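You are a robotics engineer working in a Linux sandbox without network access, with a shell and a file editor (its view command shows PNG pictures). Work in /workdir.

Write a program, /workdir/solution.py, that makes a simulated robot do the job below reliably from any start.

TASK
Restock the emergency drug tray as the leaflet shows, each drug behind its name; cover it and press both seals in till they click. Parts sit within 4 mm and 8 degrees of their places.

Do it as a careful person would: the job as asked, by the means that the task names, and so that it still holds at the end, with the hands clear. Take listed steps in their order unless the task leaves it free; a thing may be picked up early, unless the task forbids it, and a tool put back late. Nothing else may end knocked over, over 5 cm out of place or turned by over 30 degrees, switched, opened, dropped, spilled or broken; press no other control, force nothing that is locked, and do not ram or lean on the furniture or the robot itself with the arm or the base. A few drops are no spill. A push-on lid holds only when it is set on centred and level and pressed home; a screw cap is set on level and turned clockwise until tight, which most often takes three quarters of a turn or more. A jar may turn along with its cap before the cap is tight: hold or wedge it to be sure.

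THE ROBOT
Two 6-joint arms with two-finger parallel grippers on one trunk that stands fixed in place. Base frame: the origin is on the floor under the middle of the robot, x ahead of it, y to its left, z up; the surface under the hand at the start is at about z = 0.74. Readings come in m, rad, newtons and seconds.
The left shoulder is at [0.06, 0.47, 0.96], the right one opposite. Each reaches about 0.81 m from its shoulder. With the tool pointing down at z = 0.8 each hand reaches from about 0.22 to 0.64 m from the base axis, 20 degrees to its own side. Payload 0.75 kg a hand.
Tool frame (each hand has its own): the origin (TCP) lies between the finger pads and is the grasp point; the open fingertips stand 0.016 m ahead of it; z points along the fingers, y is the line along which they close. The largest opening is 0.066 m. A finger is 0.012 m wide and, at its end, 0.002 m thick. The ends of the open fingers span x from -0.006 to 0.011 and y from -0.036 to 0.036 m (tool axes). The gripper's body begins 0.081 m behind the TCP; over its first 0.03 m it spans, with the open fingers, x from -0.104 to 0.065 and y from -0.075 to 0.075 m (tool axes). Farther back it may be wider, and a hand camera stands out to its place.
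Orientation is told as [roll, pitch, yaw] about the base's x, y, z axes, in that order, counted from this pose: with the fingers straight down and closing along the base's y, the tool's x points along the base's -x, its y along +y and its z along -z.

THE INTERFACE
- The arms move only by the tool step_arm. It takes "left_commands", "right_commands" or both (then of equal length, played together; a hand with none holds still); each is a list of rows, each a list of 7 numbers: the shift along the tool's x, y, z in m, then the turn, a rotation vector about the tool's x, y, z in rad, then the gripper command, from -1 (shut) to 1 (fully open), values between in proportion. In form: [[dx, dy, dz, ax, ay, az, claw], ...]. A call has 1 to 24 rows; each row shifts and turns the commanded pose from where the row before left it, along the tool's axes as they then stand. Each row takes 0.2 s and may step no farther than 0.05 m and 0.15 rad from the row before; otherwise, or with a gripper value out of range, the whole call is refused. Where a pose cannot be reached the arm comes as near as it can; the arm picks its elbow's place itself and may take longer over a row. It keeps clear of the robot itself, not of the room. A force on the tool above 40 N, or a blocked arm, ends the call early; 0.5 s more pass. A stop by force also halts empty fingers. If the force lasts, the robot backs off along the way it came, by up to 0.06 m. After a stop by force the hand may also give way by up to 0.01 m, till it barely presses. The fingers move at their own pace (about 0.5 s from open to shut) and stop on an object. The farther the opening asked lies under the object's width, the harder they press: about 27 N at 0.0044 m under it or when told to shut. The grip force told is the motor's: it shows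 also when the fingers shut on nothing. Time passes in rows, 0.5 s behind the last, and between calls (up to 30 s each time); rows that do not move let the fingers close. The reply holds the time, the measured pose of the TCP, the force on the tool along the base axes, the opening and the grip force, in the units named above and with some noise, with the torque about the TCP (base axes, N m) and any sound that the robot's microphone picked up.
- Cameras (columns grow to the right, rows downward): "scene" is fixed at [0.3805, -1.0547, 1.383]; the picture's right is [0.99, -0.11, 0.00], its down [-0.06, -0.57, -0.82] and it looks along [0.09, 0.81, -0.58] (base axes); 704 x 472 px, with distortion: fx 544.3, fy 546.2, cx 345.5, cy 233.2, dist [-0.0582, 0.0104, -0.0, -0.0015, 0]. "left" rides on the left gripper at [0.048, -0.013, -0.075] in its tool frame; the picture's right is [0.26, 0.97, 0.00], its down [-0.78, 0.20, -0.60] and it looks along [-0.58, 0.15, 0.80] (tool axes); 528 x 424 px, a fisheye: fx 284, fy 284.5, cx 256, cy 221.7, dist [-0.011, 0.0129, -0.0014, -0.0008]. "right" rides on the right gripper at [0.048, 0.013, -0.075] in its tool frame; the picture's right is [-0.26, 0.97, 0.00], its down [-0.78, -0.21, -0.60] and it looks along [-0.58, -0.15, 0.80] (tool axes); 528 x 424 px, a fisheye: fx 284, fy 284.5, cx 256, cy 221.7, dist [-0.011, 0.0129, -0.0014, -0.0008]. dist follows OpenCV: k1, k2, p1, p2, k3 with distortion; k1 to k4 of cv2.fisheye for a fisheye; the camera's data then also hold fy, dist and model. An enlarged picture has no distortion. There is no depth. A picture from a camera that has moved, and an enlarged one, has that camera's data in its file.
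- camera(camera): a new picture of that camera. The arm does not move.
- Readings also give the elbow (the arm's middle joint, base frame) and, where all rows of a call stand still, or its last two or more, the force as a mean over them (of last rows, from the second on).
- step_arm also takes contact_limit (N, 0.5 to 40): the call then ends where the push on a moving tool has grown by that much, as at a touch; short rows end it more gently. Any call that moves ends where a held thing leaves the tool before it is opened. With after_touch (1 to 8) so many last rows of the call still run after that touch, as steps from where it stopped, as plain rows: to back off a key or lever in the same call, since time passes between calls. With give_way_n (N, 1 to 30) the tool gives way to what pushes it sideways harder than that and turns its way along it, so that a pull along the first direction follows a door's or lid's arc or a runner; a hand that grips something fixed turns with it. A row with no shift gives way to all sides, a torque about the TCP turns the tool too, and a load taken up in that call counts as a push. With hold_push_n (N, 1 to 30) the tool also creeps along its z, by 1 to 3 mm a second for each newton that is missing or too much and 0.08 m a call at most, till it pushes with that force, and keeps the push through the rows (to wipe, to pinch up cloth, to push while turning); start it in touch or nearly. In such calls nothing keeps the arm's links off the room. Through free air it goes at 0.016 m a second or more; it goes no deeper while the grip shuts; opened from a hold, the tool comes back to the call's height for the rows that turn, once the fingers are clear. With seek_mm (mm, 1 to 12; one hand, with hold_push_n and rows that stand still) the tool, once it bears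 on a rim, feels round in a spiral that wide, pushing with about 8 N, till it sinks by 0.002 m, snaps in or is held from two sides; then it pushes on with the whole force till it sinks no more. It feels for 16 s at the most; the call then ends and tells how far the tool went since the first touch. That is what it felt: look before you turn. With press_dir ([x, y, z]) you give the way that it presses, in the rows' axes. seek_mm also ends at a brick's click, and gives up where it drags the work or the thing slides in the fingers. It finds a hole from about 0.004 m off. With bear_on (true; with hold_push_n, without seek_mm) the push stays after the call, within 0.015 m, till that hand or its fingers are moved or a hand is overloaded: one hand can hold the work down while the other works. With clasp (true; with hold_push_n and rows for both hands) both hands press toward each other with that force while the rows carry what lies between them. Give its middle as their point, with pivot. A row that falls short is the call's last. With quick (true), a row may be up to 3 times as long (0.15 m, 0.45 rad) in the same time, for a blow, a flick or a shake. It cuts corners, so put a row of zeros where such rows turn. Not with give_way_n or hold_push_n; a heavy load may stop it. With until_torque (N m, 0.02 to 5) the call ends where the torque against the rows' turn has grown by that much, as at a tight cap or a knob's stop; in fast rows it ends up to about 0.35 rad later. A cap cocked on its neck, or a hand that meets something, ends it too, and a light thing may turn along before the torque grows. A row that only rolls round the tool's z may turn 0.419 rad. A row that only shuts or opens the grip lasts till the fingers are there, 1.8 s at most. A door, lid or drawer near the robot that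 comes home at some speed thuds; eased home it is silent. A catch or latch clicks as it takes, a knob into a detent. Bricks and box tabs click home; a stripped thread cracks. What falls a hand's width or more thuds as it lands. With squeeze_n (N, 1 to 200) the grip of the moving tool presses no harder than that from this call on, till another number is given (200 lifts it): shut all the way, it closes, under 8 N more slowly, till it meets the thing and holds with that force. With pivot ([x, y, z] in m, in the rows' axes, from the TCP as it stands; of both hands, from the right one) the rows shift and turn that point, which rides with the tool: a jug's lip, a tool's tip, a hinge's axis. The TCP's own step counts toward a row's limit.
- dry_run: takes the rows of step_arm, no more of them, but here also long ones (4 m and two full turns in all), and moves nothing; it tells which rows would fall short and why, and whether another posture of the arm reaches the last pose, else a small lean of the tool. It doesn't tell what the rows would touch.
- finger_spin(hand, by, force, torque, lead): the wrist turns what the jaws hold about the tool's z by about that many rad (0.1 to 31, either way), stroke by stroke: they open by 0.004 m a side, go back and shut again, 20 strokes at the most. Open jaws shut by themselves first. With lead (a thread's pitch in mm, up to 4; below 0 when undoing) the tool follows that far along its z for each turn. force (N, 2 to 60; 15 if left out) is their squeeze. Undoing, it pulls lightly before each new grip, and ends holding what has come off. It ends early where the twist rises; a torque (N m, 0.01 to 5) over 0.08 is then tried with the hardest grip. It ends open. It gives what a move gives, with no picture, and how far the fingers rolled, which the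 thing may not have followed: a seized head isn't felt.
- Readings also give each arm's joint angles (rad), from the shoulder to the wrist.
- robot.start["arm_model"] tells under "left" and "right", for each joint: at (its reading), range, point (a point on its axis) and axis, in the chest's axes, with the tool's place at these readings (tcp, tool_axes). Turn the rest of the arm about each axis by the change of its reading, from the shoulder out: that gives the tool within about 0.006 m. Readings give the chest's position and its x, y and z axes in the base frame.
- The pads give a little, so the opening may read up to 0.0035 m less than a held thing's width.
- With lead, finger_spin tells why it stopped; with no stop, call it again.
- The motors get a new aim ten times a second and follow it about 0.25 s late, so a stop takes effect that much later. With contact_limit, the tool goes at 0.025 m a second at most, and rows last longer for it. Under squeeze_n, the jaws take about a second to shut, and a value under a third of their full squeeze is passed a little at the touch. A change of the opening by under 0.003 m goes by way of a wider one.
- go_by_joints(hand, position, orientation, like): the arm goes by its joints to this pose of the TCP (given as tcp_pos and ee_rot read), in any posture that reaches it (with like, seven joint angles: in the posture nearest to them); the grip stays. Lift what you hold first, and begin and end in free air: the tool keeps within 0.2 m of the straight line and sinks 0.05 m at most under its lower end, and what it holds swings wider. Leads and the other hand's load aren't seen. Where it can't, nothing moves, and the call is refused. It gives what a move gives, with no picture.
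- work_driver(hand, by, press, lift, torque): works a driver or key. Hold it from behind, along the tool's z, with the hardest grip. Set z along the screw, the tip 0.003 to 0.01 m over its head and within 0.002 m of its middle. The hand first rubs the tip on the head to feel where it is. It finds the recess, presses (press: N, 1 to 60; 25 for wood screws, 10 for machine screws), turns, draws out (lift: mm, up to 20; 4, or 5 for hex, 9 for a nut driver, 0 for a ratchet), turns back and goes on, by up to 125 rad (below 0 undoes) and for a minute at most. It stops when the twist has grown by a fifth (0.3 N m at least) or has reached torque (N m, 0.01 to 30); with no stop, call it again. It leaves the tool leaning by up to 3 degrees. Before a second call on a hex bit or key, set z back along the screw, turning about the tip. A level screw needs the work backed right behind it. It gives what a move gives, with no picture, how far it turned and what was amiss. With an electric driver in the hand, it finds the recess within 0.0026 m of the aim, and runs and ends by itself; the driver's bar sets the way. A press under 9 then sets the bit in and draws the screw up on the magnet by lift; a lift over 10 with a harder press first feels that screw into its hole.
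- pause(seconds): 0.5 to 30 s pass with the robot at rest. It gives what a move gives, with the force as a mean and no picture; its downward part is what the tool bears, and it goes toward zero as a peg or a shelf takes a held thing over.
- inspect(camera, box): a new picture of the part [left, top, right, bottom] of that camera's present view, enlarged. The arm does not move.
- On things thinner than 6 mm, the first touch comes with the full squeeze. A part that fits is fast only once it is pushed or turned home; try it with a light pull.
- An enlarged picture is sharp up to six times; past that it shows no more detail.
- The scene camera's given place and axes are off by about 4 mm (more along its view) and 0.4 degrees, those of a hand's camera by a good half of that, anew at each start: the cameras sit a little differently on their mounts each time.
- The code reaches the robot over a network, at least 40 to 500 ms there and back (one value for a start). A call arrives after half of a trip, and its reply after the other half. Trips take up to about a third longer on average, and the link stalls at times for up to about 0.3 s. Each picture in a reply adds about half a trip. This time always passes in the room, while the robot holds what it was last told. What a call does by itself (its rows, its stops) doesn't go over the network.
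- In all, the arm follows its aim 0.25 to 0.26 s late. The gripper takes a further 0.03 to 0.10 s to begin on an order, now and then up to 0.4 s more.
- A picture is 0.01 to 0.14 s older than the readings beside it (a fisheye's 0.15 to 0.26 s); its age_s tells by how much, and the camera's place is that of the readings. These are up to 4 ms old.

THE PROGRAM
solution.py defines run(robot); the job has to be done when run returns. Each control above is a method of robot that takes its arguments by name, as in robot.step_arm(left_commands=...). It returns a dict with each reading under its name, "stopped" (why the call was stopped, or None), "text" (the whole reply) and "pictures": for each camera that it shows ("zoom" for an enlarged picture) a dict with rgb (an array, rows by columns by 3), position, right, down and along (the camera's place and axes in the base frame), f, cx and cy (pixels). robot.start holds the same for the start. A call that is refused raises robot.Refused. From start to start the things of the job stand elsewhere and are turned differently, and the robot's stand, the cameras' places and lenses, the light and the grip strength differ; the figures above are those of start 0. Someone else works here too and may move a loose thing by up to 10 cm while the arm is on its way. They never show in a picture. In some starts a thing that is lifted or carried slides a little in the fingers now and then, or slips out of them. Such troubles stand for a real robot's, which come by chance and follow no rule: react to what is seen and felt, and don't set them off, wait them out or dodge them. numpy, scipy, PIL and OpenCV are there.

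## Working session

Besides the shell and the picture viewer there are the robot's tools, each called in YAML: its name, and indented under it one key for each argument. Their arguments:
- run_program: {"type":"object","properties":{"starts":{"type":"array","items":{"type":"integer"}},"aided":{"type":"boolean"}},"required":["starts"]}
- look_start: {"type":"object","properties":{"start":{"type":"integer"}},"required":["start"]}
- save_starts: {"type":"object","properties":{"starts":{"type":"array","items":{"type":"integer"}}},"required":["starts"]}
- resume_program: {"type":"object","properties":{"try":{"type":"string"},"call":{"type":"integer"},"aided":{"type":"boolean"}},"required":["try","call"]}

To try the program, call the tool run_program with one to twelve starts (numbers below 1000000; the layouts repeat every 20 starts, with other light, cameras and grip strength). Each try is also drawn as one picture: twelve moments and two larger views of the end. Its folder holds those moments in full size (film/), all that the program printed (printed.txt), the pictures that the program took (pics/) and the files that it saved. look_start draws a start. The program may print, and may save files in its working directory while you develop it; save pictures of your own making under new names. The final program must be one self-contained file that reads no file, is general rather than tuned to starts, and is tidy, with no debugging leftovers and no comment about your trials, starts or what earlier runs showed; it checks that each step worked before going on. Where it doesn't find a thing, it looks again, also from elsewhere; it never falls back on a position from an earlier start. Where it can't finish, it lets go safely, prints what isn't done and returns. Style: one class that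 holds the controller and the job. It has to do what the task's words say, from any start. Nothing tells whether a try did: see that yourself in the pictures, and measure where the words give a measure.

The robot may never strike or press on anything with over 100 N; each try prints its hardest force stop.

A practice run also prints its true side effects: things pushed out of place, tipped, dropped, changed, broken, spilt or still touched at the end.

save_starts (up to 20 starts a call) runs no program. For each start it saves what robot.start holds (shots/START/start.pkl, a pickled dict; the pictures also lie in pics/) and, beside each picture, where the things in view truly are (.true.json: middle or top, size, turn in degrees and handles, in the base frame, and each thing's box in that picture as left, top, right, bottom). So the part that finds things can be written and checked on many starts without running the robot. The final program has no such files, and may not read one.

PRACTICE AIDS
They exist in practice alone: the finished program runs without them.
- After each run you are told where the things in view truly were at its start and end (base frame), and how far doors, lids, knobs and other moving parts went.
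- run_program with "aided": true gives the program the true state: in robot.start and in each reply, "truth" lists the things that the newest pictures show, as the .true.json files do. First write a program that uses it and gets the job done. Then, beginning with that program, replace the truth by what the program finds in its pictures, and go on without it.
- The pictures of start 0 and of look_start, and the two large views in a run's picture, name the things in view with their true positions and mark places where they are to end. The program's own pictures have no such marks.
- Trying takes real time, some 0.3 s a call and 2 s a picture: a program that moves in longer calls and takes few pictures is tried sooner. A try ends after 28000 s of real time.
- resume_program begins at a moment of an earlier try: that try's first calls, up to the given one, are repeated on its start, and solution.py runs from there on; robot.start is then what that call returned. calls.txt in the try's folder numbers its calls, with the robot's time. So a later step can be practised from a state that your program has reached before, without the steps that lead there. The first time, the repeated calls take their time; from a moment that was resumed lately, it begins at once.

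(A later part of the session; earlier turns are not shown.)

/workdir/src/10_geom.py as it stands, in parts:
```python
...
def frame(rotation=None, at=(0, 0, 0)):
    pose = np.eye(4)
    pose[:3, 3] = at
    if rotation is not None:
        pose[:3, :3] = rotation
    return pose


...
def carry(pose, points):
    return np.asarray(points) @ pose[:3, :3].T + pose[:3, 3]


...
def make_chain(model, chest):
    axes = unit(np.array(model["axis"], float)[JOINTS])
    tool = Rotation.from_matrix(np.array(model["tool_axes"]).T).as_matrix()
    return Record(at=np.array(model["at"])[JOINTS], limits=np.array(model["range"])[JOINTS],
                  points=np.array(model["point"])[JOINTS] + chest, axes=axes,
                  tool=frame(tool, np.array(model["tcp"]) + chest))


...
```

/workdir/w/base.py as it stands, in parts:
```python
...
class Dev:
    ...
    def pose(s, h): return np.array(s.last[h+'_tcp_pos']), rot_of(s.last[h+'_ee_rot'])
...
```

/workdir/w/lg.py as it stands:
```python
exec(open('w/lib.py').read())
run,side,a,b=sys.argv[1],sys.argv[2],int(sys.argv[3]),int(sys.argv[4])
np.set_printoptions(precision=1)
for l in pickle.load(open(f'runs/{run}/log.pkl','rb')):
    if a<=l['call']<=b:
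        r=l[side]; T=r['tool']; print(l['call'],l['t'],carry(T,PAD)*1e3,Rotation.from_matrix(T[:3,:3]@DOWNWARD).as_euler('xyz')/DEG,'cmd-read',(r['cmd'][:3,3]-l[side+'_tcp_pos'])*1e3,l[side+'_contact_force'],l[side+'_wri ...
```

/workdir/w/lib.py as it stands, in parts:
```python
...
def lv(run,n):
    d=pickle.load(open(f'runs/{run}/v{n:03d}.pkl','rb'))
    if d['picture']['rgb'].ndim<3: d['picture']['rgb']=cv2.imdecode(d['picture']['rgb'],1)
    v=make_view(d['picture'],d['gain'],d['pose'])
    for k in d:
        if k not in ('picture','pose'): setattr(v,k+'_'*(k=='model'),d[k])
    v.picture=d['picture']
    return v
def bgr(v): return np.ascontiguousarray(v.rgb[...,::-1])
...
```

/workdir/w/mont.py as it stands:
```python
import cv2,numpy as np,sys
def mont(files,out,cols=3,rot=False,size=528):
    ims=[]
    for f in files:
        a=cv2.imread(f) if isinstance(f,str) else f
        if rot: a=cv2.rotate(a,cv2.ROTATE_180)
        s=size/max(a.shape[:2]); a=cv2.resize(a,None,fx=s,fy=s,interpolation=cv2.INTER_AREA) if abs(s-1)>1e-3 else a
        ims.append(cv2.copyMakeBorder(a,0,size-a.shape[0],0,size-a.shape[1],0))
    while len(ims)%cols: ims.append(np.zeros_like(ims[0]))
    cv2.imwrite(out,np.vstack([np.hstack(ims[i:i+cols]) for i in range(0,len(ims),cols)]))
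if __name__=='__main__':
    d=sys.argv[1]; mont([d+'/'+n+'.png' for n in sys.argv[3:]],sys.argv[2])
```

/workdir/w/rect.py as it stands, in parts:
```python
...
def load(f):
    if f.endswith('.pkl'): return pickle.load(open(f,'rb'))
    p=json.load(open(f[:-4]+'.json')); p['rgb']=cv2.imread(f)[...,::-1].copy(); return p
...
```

View /workdir/w/a.png

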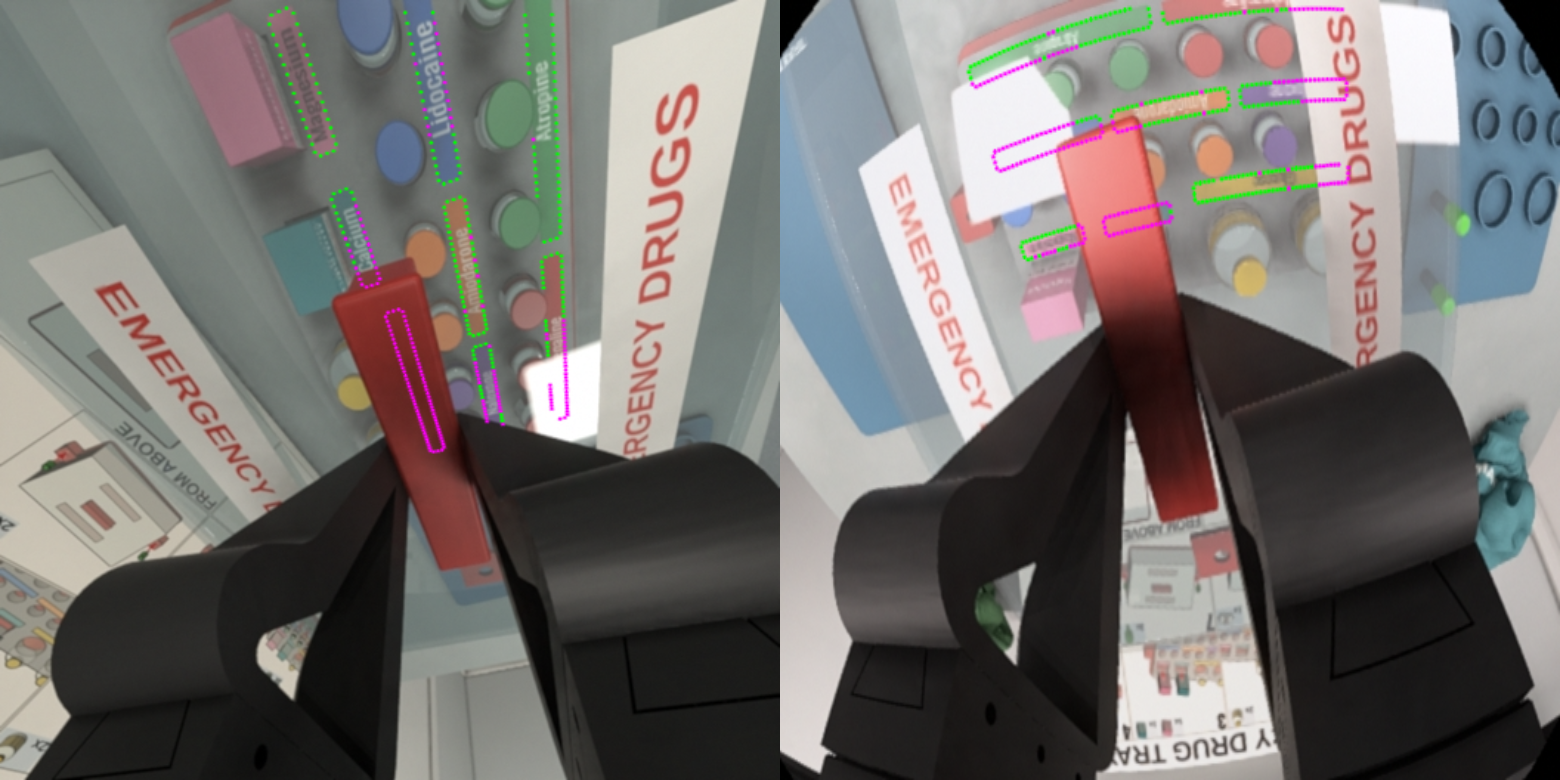

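```bash
cd /workdir; for s in 35 36 45 46; do echo == $s; grep -E "bear|\] seal|heard|TROUBLE|inserted seal" runs/018_start$s/out.txt | cut -c1-140 | sed 's/ t[0-9]* / /' | head -$([ $s = 35 ] && echo 14 || echo 30) | tail -$([ $s = 35 ] && echo 14 || echo 22); done
```

```text
== 35
[ 22 v11] survey gluc[498, 132, 745] gluc[499, 57, 745] magn[569, 57, 746] nalo[381, 86, 741] nalo[436, 29, 739] amio[433, 140, 747] ami
[450 v78] survey seal[501, -17, 767] seal[569, -15, 767]
[469 v81] inserted seal head -1.21
[476 v82] seal -1 right 56 0.97 [-151.8   -0.3    6.6]
[481 v82] NOTE None ['heard: snap']
[481 v82]   bear 12 moved [-0.6 -2.2 -6.2] at [-148.9    0.6   27.1] F [-3.7, -2.4, 13.3]
[484 v83] seal -1 right 55 0.95 [-152.8    0.     5.5]
[500 v86] inserted seal head 1.58
[506 v87] seal 1 right 50 0.86 [152.1   0.2   6.8]
[511 v87] NOTE None ['heard: snap']
[511 v87]   bear 12 moved [-3.  -1.  -5.3] at [151.2  -2.2  26.3] F [3.4, 0.0, 12.9]
[514 v88] seal 1 right 49 0.84 [152.2  -0.2   6.2]
== 36
[476 v84] seal 1 right 50 0.89 [151.9   0.1   7.4]
[480 v84] NOTE None ['heard: snap']
[480 v84]   bear 12 moved [-2.7 -0.3 -5.1] at [151.   -1.7  26.2] F [0.8, -1.1, 13.7]
[483 v85] seal 1 right 49 0.84 [152.1  -0.2   6.3]
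[483 v85] TROUBLE a seal did not click home | succeeds work press_seal
[486 v86] seal 1 right 47 0.81 [152.2  -0.2   6.3]
[490 v86]   bear 12 moved [-2.9 -0.5 -5.4] at [150.9  -2.3  26.2] F [1.6, -0.8, 12.4]
[491 v86]   bear 17 moved [ 0.2 -0.1 -0.2] at [150.9  -2.1  26. ] F [0.8, -0.6, 24.2]
[492 v86]   bear 22 moved [ 0.1 -0.2 -0.2] at [151.1  -2.   25.8] F [4.9, -1.3, 33.4]
[493 v86]   bear 27 moved [ 0.1 -0.1 -0.1] at [151.2  -2.   25.7] F [2.1, -1.3, 38.4]
[496 v87] seal 1 right 48 0.83 [152.1  -0.2   6.4]
[496 v87] TROUBLE a seal did not click home | succeeds work press_seal
[499 v88] seal 1 right 48 0.87 [152.1  -0.2   5.9]
[503 v88]   bear 12 moved [-3.   0.1 -5.6] at [150.2  -3.3  26.1] F [1.6, -1.4, 14.0]
[504 v88]   bear 17 moved [-0.  -0.1 -0.1] at [150.3  -3.4  26. ] F [-1.8, -1.3, 23.2]
[505 v88]   bear 22 moved [ 0.3 -0.1 -0.3] at [150.4  -3.1  25.7] F [3.8, -1.0, 32.7]
[506 v88]   bear 27 moved [-0.  -0.1 -0. ] at [150.5  -3.1  25.7] F [1.1, -1.9, 38.2]
[509 v89] seal 1 right 49 0.88 [152.1  -0.2   6.7]
[509 v89] TROUBLE a seal did not click home | succeeds work press_seal
[512 v90] seal 1 right 45 0.82 [152.2  -0.2   6.2]
[516 v90]   bear 12 moved [-2.1  0.2 -4.7] at [150.8  -2.1  26.2] F [0.3, -2.2, 13.5]
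[517 v90]   bear 17 moved [ 0.1 -0.1 -0.1] at [150.9  -2.   26.1] F [-0.3, -1.4, 23.8]
== 45
[517 v84] seal 1 right 51 0.88 [151.8   0.3   7.3]
[522 v84] NOTE None ['heard: snap']
[522 v84]   bear 12 moved [-3.3 -0.6 -5.8] at [150.7  -3.5  26.1] F [0.7, 1.2, 10.5]
[525 v85] seal 1 right 49 0.84 [152.1  -0.1   6.1]
[525 v85] TROUBLE a seal did not click home | succeeds work press_seal
[528 v86] seal 1 right 51 0.89 [152.   -0.    6.2]
[533 v86]   bear 12 moved [-1.7 -0.5 -4. ] at [152.2  -0.8  25.9] F [3.3, 1.1, 16.2]
[534 v86]   bear 17 moved [ 0.2 -0.1 -0.3] at [152.3  -0.5  25.6] F [-0.7, -0.3, 27.4]
[535 v86]   bear 22 moved [ 0.  -0.1 -0.1] at [152.3  -0.5  25.5] F [-2.6, -0.4, 30.1]
[536 v86]   bear 27 moved [ 0.   0.  -0.1] at [152.3  -0.5  25.5] F [-2.8, -0.8, 35.1]
[539 v87] seal 1 right 51 0.88 [152.1  -0.1   6.3]
[539 v87] TROUBLE a seal did not click home | succeeds work press_seal
[542 v88] seal 1 right 50 0.89 [151.9   0.    6.3]
[546 v88]   bear 12 moved [-3.  -0.1 -5.7] at [151.   -4.2  26.1] F [1.1, 1.9, 12.0]
[547 v88]   bear 17 moved [ 0.  -0.2 -0.4] at [151.1  -4.2  25.7] F [-1.1, 0.4, 25.3]
[548 v88]   bear 22 moved [ 0.4  0.2 -0.3] at [151.   -3.7  25.4] F [0.8, 1.6, 30.5]
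[549 v88] TROUBLE the right hand was stopped: stopped in row 2 (right hand): the force on the tool passed its limit at 43 N (the readin
[553 v89] seal 1 right 50 0.89 [152.   -0.    5.5]
[558 v89]   bear 12 moved [-1.8 -0.7 -4.4] at [151.   -2.3  25.9] F [-0.9, -0.7, 15.3]
[559 v89]   bear 17 moved [ 0.1 -0.  -0.3] at [151.   -2.2  25.6] F [-0.2, 1.4, 25.5]
[560 v89]   bear 22 moved [ 0.1 -0.1 -0.2] at [151.2  -2.1  25.4] F [0.4, -0.1, 31.4]
[561 v89]   bear 27 moved [ 0.1 -0.1  0.1] at [151.2  -2.   25.6] F [-0.5, -0.4, 36.4]
== 46
[506 v86] seal 1 right 51 0.88 [152.2   0.    6.8]
[511 v86] NOTE None ['heard: snap']
[511 v86]   bear 12 moved [-3.5  0.2 -5.8] at [150.1  -3.3  25.5] F [1.8, -0.2, 11.6]
[514 v87] seal 1 right 49 0.84 [152.2  -0.2   6.2]
[514 v87] TROUBLE a seal did not click home | succeeds work press_seal
[517 v88] seal 1 right 50 0.91 [152.3  -0.2   6.1]
[521 v88]   bear 12 moved [-3.5 -0.2 -6.7] at [150.   -3.   25.1] F [3.5, -1.0, 14.6]
[522 v88]   bear 17 moved [ 0.1 -0.2 -0.1] at [150.2  -2.9  25. ] F [1.5, -0.7, 26.6]
[523 v88]   bear 22 moved [-0.1 -0.  -0. ] at [150.1  -3.   25.1] F [-1.6, -2.4, 29.1]
[524 v88]   bear 27 moved [ 0.1 -0.2 -0.1] at [150.3  -3.   25. ] F [1.3, -2.1, 39.7]
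[527 v89] seal 1 right 49 0.84 [152.   -0.2   5.8]
[527 v89] TROUBLE a seal did not click home | succeeds work press_seal
[530 v90] seal 1 right 46 0.85 [152.2  -0.3   5.5]
[534 v90]   bear 12 moved [-3.4 -0.3 -6.1] at [150.9  -3.4  25.2] F [-2.5, -1.6, 12.8]
[535 v90]   bear 17 moved [ 0.2 -0.1 -0.2] at [151.   -3.2  25. ] F [2.3, -1.9, 27.1]
[536 v90]   bear 22 moved [-0.1 -0.1  0. ] at [151.1  -3.3  25. ] F [-0.2, -1.8, 32.2]
[537 v90]   bear 27 moved [ 0.1 -0.  -0.1] at [151.   -3.2  24.9] F [-2.7, -1.4, 37.0]
[540 v91] seal 1 right 52 0.91 [152.4  -0.2   5.7]
[540 v91] TROUBLE a seal did not click home | succeeds work press_seal
[543 v92] seal 1 right 50 0.86 [152.2  -0.3   5.2]
[547 v92]   bear 12 moved [-3.5  0.3 -5.5] at [149.6  -3.2  25.3] F [0.2, -0.3, 12.8]
[548 v92]   bear 17 moved [ 0.2 -0.2 -0.2] at [149.8  -3.   25.1] F [1.5, -0.4, 27.6]
```

```bash
cd /workdir; sed -n '/cover sits/,$p' runs/018_start40/out.txt | head -12 | cut -c1-260; echo; grep -B3 -A4 "no longer" runs/018_start41/out.txt | cut -c1-200; echo;  grep -B5 -A4 "slipped" runs/018_start44/out.txt | cut -c1-200; for d in runs/018*; do echo -n "${d: -2} "; grep "seize.* seal" $d/out.txt | sed 's/.*seize//; s/gap.*//' | tr '\n' '|'; echo; done
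```

```text
[452 t867 v80] cover sits True [ 0.3  0.3 60. ]
[455 t873 v81] survey seal[567, -25, 767] seal[499, -26, 767]
[460 t885 v82] NOTE None ["left hand out of reach, approached as far as the arm can: row 4 (row 4: the arm can't take that pose from this posture; short by 0.005 m and 0.035 rad)"]
[461 t887 v82] NOTE None ["left hand out of reach, approached as far as the arm can: row 5 (row 5: the arm can't take that pose from this posture; short by 0.005 m and 0.035 rad)"]
[461 t887 v82]   home [1.4 5.  1.1] [2.2 8.2 4.3] [16.7  2.4 12.5]
[461 t887 v82] TROUBLE something is in the left hand's way | succeeds work put_seal fetch pick reach_down home_in
[464 t891 v82] NOTE None ["left hand out of reach, approached as far as the arm can: row 1 (row 1: the arm can't take that pose from this posture; short by 0.023 m and 0.105 rad)"]
[465 t892 v82] NOTE None ["left hand out of reach, approached as far as the arm can: row 1 (row 1: the arm can't take that pose from this posture; short by 0.024 m and 0.122 rad)"]
[466 t893 v82] NOTE None ["left hand out of reach, approached as far as the arm can: row 1 (row 1: the arm can't take that pose from this posture; short by 0.025 m and 0.122 rad)"]
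[466 t893 v82] TROUBLE the left hand does not get to [0.36 0.09 0.97] | succeeds work survey view_from travel
[468 t895 v82] NOTE None ["left hand out of reach, approached as far as the arm can: row 1 (row 1: the arm can't take that pose from this posture; short by 0.025 m and 0.122 rad)"]
[469 t896 v82] NOTE None ["left hand out of reach, approached as far as the arm can: row 1 (row 1: the arm can't take that pose from this posture; short by 0.024 m and 0.122 rad)"]

[ 53 t106 v16]   glide [ 0.8 -1.2  0.6] F [0.8, -1.1, 2.9]
[ 54 t108 v16] seize left glucose [498.4 128.1 745.5] tilt 0.31 head -0.53 gap 40.7 moved [-0.1  0.5 -0.4]
[ 59 t116 v17]   load 1 118 0.94 [0.4 0.5 0.4] [ 0.1 -0.3 -0. ]
[ 65 t130 v18] TROUBLE the glucose is no longer where it was | succeeds work fill_tray stock fetch pick
[ 68 t134 v19] check 1 views 1
[ 68 t134 v19]   sits gl112/0.79/1.8 - - - - - am13/0.13/5.2! - - - ad26/0.26/2.6! - ad26/0.25/2.7! - - -
[ 73 t144 v21] survey gluc[305, -145, 743] nalo[379, 82, 741] nalo[435, 27, 739] amio[433, 138, 746] amio[324, -26, 744] lido[323, 82, 742] lido[379, 28, 743] adre[324, 28, 744] adre[433, 84, 747] adr
[ 79 t158 v22]   home [4.2 2.1 4.2] [ 0.3 -0.1  1.2]

[ 22 t36 v11] survey gluc[499, 49, 745] gluc[501, 124, 744] magn[569, 47, 746] nalo[380, 80, 744] nalo[435, 23, 739] amio[324, -27, 744] amio[436, 134, 747] lido[326, 80, 740] lido[380, 26, 743] adre[
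[ 29 t53 v12]   home [0.8 2.8 0.6] [ 0.4 -1.6  0.4] [0.5 0.2 0.3]
[ 30 t55 v12]   glide [ 0.  -0.1  0.9] F [1.9, 1.1, 2.9]
[ 31 t57 v12] seize right glucose [500.9  48.6 745.6] tilt 0.52 head 0.87 gap 41.0 moved [-0.1  0.7 -0.3]
[ 33 t60 v12] NOTE stopped in row 6 (right hand): the held thing left the tool; the commanded pose is now the measured one ['stopped in row 6 (right hand): the held thing left the tool; the commanded 
[ 33 t60 v12] TROUBLE the glucose slipped out of the fingers | succeeds work fill_tray stock insert travel rise go play
[ 36 t63 v13] check 0 views 1
[ 36 t63 v13]   sits - - - - - - - - - - ad26/0.26/2.6! - ad26/0.25/2.7! - - -
[ 62 t109 v25] survey gluc[504, 125, 744] nalo[382, 82, 745] nalo[438, 27, 744] amio[439, 135, 744] amio[325, -26, 746] lido[327, 82, 745] lido[382, 27, 744] adre[326, 28, 744] adre[438, 81, 745] adre
[ 71 t126 v27]   home [ 1.2 -2.2  3.4] [ 0.2 -3.  -1.1] [ 0.9 -0.7  0.8]
35  left seal [498.3 -16.1 770. ] tilt 0.59 head -0.87 | right seal [565.4 -11.5 771.3] tilt 0.75 head 0.0 |
36  left seal [498.7 -21.8 770.1] tilt 0.67 head -0.87 | right seal [567.5 -21.3 770.8] tilt 0.75 head 0.01 |
37 
38 
39  right seal [495.9 -23.4 771. ] tilt 0.3 head 0.87 | right seal [564.9 -21.4 771.2] tilt 0.61 head 0.18 |
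40 
41  right seal [495.4 -22.3 770.4] tilt 0.3 head 0.87 | right seal [496.3 -21.  770.9] tilt 0.37 head 0.35 | right seal [565.5 -17.  769.8] tilt 0.6 head 0.35 |
42  left seal [497.9 -20.9 769.9] tilt 0.75 head -0.87 | right seal [565.4 -19.2 770.1] tilt 0.6 head 0.18 |
43  left seal [499.3 -22.6 769.9] tilt 0.68 head -0.87 | right seal [567.6 -21.2 770.2] tilt 0.6 head 0.17 |
44 
45  right seal [499.3 -25.6 771.2] tilt 0.38 head 0.52 | right seal [568.2 -26.6 770.8] tilt 0.51 head 0.87 |
46  left seal [505.4 -29.3 770.2] tilt 0.67 head -0.88 | right seal [573.8 -27.3 770.3] tilt 0.66 head 0.0 |
```

```bash
cd /workdir; cat > w/tr.py <<'E'
# usage: tr.py RUN/NAME ... : trouble pictures or views side by side
exec(open('w/lib.py').read())
ims=[]
for a in sys.argv[1:]:
    run,n=a.split('/')
    if n.isdigit(): im=bgr(lv(run,int(n)))
    else: im=np.ascontiguousarray(pickle.load(open(f'runs/{run}/{n}.pkl','rb'))['rgb'][...,::-1]).astype(np.uint8)
    ims.append(cv2.resize(im,(int(520*im.shape[1]/im.shape[0]),520),interpolation=cv2.INTER_AREA))
rows=[np.hstack(ims[k:k+3]) for k in range(0,len(ims),3)]; w=max(r.shape[1] for r in rows)
cv2.imwrite('w/a.png',np.vstack([np.pad(r,((0,0),(0,w-r.shape[1]),(0,0))) for r in rows]))
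E
ls runs/018_start4[014]/tr*; a=$(ls runs/018_start40/tr* | head -1 | sed 's/runs.//; s/.pkl//'); b=$(ls -tr runs/018_start41/tr* | sort -V | head -1 | sed 's/runs.//; s/.pkl//'); c=$(ls runs/018_start44/tr* | sort -V| head -1 | sed 's/runs.//; s/.pkl//'); python3 w/tr.py $a $b $c
```

```text
runs/018_start40/tr461.pkl
runs/018_start40/tr466.pkl
runs/018_start40/tr478.pkl
runs/018_start40/tr483.pkl
runs/018_start41/tr502.pkl
runs/018_start41/tr65.pkl
runs/018_start44/tr103.pkl
runs/018_start44/tr133.pkl
runs/018_start44/tr162.pkl
runs/018_start44/tr191.pkl
runs/018_start44/tr33.pkl
```

View /workdir/w/a.png

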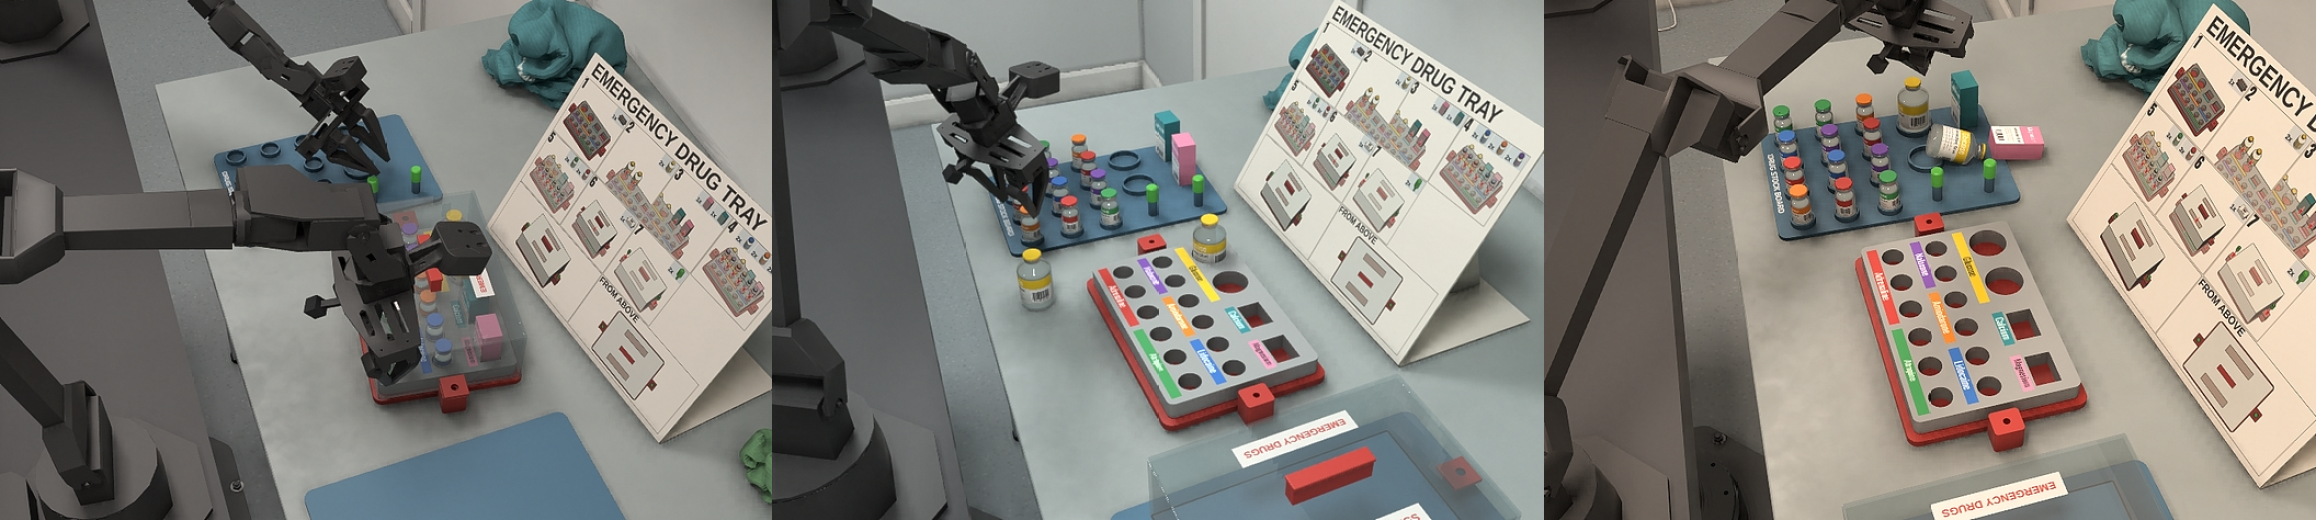

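```bash
cd /workdir; python3 - <<'E'
import pickle,numpy as np
np.set_printoptions(precision=2,suppress=True,linewidth=200)
for l in pickle.load(open('runs/018_start40/log.pkl','rb')):
    if 456<=l['call']<=466: print(l['call'],l['left_joint angles'],l['left_tcp_pos'])
st=pickle.load(open('runs/018_start40/start.pkl','rb')); print(st['arm_model']['left']['range'],st['arm_model']['right']['range'])
import glob
for f in sorted(glob.glob('runs/018*/log.pkl')):
    L=pickle.load(open(f,'rb')); print(f[-10:-8],*[(s[0],np.array([l[s+'_joint angles'] for l in L])[:,[4,5]].min(0),np.array([l[s+'_joint angles'] for l in L])[:,[4,5]].max(0)) for s in ('left','right')])
E
python3 w/lg.py 018_start44 right 31 33 | cut -c1-190;  python3 w/lg.py 017_start34 right 29 31 | cut -c1-190
python3 - <<'E'
import glob,re,numpy as np
for f in sorted(glob.glob('/workdir/runs/01[578]*/out.txt')):
    name=''
    for l in open(f):
        if 'seize' in l: name=' '.join(l.split('seize')[1].split()[:2])
        if '  load' in l:
            a,b=[np.array(x.split(),float) for x in re.findall(r'\[([^\]]*)\]',l)[1:3]]
            if abs(a).max()>3.6 or abs(b).max()>4: print(f[14:-8],name,l.strip())
E
```

```text
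456 [0.824, 0.668, 0.0, 1.408, 0.197, 0.143, -0.134] [0.5003, -0.0144, 0.8929]
458 [0.819, 0.785, 0.0, 1.443, 0.059, 0.01, -0.003] [0.5027, -0.0032, 0.8221]
459 [0.822, 0.798, 0.0, 1.452, 1.047, -0.024, -0.99] [0.5035, -0.001, 0.8152]
460 [0.833, 0.787, 0.0, 1.466, 1.447, -0.072, -1.379] [0.5032, 0.0037, 0.8166]
461 [0.824, 0.808, 0.0, 1.435, 0.649, -0.108, -0.586] [0.5175, -0.0043, 0.8275]
463 [0.822, 0.646, 0.0, 1.459, 0.356, -0.047, -0.298] [0.5134, -0.0134, 0.9175]
464 [0.822, 0.63, 0.0, 1.471, 0.389, -0.024, -0.335] [0.5093, -0.0111, 0.9185]
465 [0.822, 0.621, 0.0, 1.478, 0.466, -0.014, -0.403] [0.5072, -0.0096, 0.9196]
466 [0.822, 0.618, 0.0, 1.484, 0.489, -0.014, -0.426] [0.5067, -0.0084, 0.9195]
[[-3.05433, 3.05433], [-1.81514, 1.22173], [0.0, 0.0], [0.03491, 3.10669], [-3.05433, 3.05433], [-1.8326, 2.19911], [-3.05433, 3.05433]] [[-3.05433, 3.05433], [-1.81514, 1.22173], [0.0, 0.0], [0.03491, 3.10669], [-3.05433, 3.05433], [-1.8326, 2.19911], [-3.05433, 3.05433]]
35 ('l', array([-0.55,  0.36]), array([0.53, 1.58])) ('r', array([-0.76,  0.18]), array([1.38, 1.65]))
36 ('l', array([-0.71,  0.34]), array([0.45, 1.52])) ('r', array([-0.73,  0.26]), array([1.32, 1.63]))
37 ('l', array([-0.69,  0.4 ]), array([0.47, 1.6 ])) ('r', array([-0.5 ,  0.18]), array([1.38, 1.57]))
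38 ('l', array([-0.59,  0.36]), array([0.58, 1.48])) ('r', array([-0.44,  0.29]), array([1.32, 1.53]))
39 ('l', array([-0.5 ,  0.39]), array([0.6 , 1.71])) ('r', array([-0.43,  0.12]), array([1.52, 1.84]))
40 ('l', array([-0.52, -0.17]), array([3.07, 1.57])) ('r', array([-0.33,  0.14]), array([1.76, 1.7 ]))
41 ('l', array([-0.6 ,  0.35]), array([0.51, 1.62])) ('r', array([-0.46,  0.2 ]), array([1.38, 1.85]))
42 ('l', array([-0.54,  0.21]), array([0.53, 1.45])) ('r', array([-0.5 ,  0.27]), array([1.15, 1.68]))
43 ('l', array([-0.59,  0.35]), array([0.51, 1.52])) ('r', array([-0.45,  0.16]), array([1.76, 1.46]))
44 ('l', array([-0.31,  0.39]), array([0.58, 1.68])) ('r', array([-0.5 ,  0.46]), array([0.62, 1.55]))
45 ('l', array([-0.56,  0.39]), array([0.52, 1.59])) ('r', array([-0.58,  0.23]), array([1.28, 1.71]))
46 ('l', array([-0.7 ,  0.39]), array([0.48, 1.52])) ('r', array([-0.6 ,  0.15]), array([1.58, 1.57]))
31 56.7 [500.9  49.3 788.2] [  0.  -30.2  50.2] cmd-read [-3.4 -1.1 -5.2] [1.9, 2.9, 5.2] [-0.21, 0.19, -0.04] 0.041 20.1 
32 57.9 [500.1  48.6 796.2] [  0.2 -29.8  50.3] cmd-read [ 1.9  5.6 26.7] [2.0, 2.1, -5.8] [0.13, -0.04, 0.0] 0.041 20.2 
33 60.4 [502.   47.6 886. ] [ -0.4 -29.5  50.2] cmd-read [-0.8  2.4 21.1] [8.8, 9.9, 1.1] [-0.04, 0.09, 0.04] 0.0 15.5 stopped in row 6 (right hand): the held thing left the tool; the comman
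29 67.2 [507.4  52.5 787.7] [ -0.  -34.3  50.1] cmd-read [-1.4 -2.3 -4.3] [-6.1, -5.2, 3.9] [-0.05, -0.01, -0.06] 0.0406 33.0 
30 68.6 [506.8  51.4 795.8] [  0.2 -33.6  50. ] cmd-read [ 4.4  4.  24.8] [3.9, 3.9, -5.5] [0.06, -0.08, -0.05] 0.0406 33.4 
31 70.6 [507.9  50.3 880.6] [ -0.2 -33.1  50.4] cmd-read [ 2.6  0.9 23.3] [0.6, 1.3, -3.1] [0.05, -0.08, 0.0] 0.0 19.4 
017_start30 right calcium [188 t361 v40]   load 1 54 0.84 [-0.5 -0.5 -5.4] [-0.7  0.2 -0.2]
017_start30 right adrenaline [568 t1053 v115]   load 1 72 0.8 [ 4.4 -4.9  1.4] [-8.4 -7.3 -0.2]
017_start32 right magnesium [149 t281 v29]   load 1 70 0.99 [-0.4 -0.9 -5.4] [-0.9  0.3 -0.2]
017_start34 left magnesium [148 t301 v31]   load 1 40 0.7 [  0.1 -15.4   4.3] [-9.6 -0.  -0.7]
017_start34 right adrenaline [446 t847 v90]   load 1 71 0.81 [ 4.4 -4.1  1.2] [-6.9 -7.4 -0.1]
018_start35 right cover [430 t729 v72]   load 3 212 0.84 [ 2.1  0.1 -0.6] [ 0.6 -9.1  0.2]
018_start41 left magnesium [146 t280 v32]   load 1 134 0.94 [ 0.1  0.1 -5. ] [-0.3 -0.1 -0. ]
018_start42 right glucose [ 33 t60 v13]   load 3 129 0.98 [-1.4  0.5 -6.8] [0.6 1.5 0. ]
018_start46 left calcium [ 96 t183 v22]   load 1 132 0.96 [ 0.4  0.  -4.7] [-0.  -0.3  0.2]
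```

```bash
cd /workdir; python3 - <<'E'
exec(open('w/lib.py').read())
np.set_printoptions(precision=4)
for s in (0,7):
  st=pickle.load(open(f'shots/{s}/start.pkl','rb'))
  for side in ('left','right'):
    c=make_chain(st['arm_model'][side],np.array(st['chest position']))
    q=np.zeros(6); pose=np.eye(4); print(side)
    for axis,point,angle in zip(c.axes,c.points,q-c.at):
        print('  ',pose[:3,:3]@axis,carry(pose,point)); turn=cv2.Rodrigues(axis*angle)[0]; pose=pose@frame(turn,point-turn@point)
    T=pose@c.tool; print(T[:3].ravel(),carry(T,[0,0,-.2]))
  break
E
```

```text
left
   [ 0.  0. -1.] [0.0599 0.4702 0.9119]
   [-0.  1.  0.] [0.0599 0.4702 0.9599]
   [-0.  1.  0.] [0.1194 0.4702 1.2599]
   [-0.  0. -1.] [0.1194 0.4702 1.4599]
   [-0.0001  1.      0.    ] [0.1195 0.4702 1.5599]
   [ 0.  0. -1.] [0.1194 0.4702 1.6646]
[ 1.      0.0007 -0.0008  0.1193 -0.0007  1.     -0.      0.4702  0.0008  0.      1.      1.7596] [0.1195 0.4702 1.5596]
right
   [0. 0. 1.] [ 0.0599 -0.4698  0.9118]
   [0.0001 1.     0.    ] [ 0.0599 -0.4698  0.9599]
   [ 0.0001  1.     -0.    ] [ 0.1194 -0.4698  1.2599]
   [ 0.0001 -0.      1.    ] [ 0.1194 -0.4698  1.46  ]
   [ 0.0001  1.     -0.0001] [ 0.1195 -0.4697  1.5599]
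   [0.0002 0.0001 1.    ] [ 0.1195 -0.4698  1.6646]
[ 1.     -0.0008 -0.0007  0.1194  0.0008  1.      0.0001 -0.4698  0.0007 -0.0001  1.      1.7597] [ 0.1195 -0.4698  1.5597]
```

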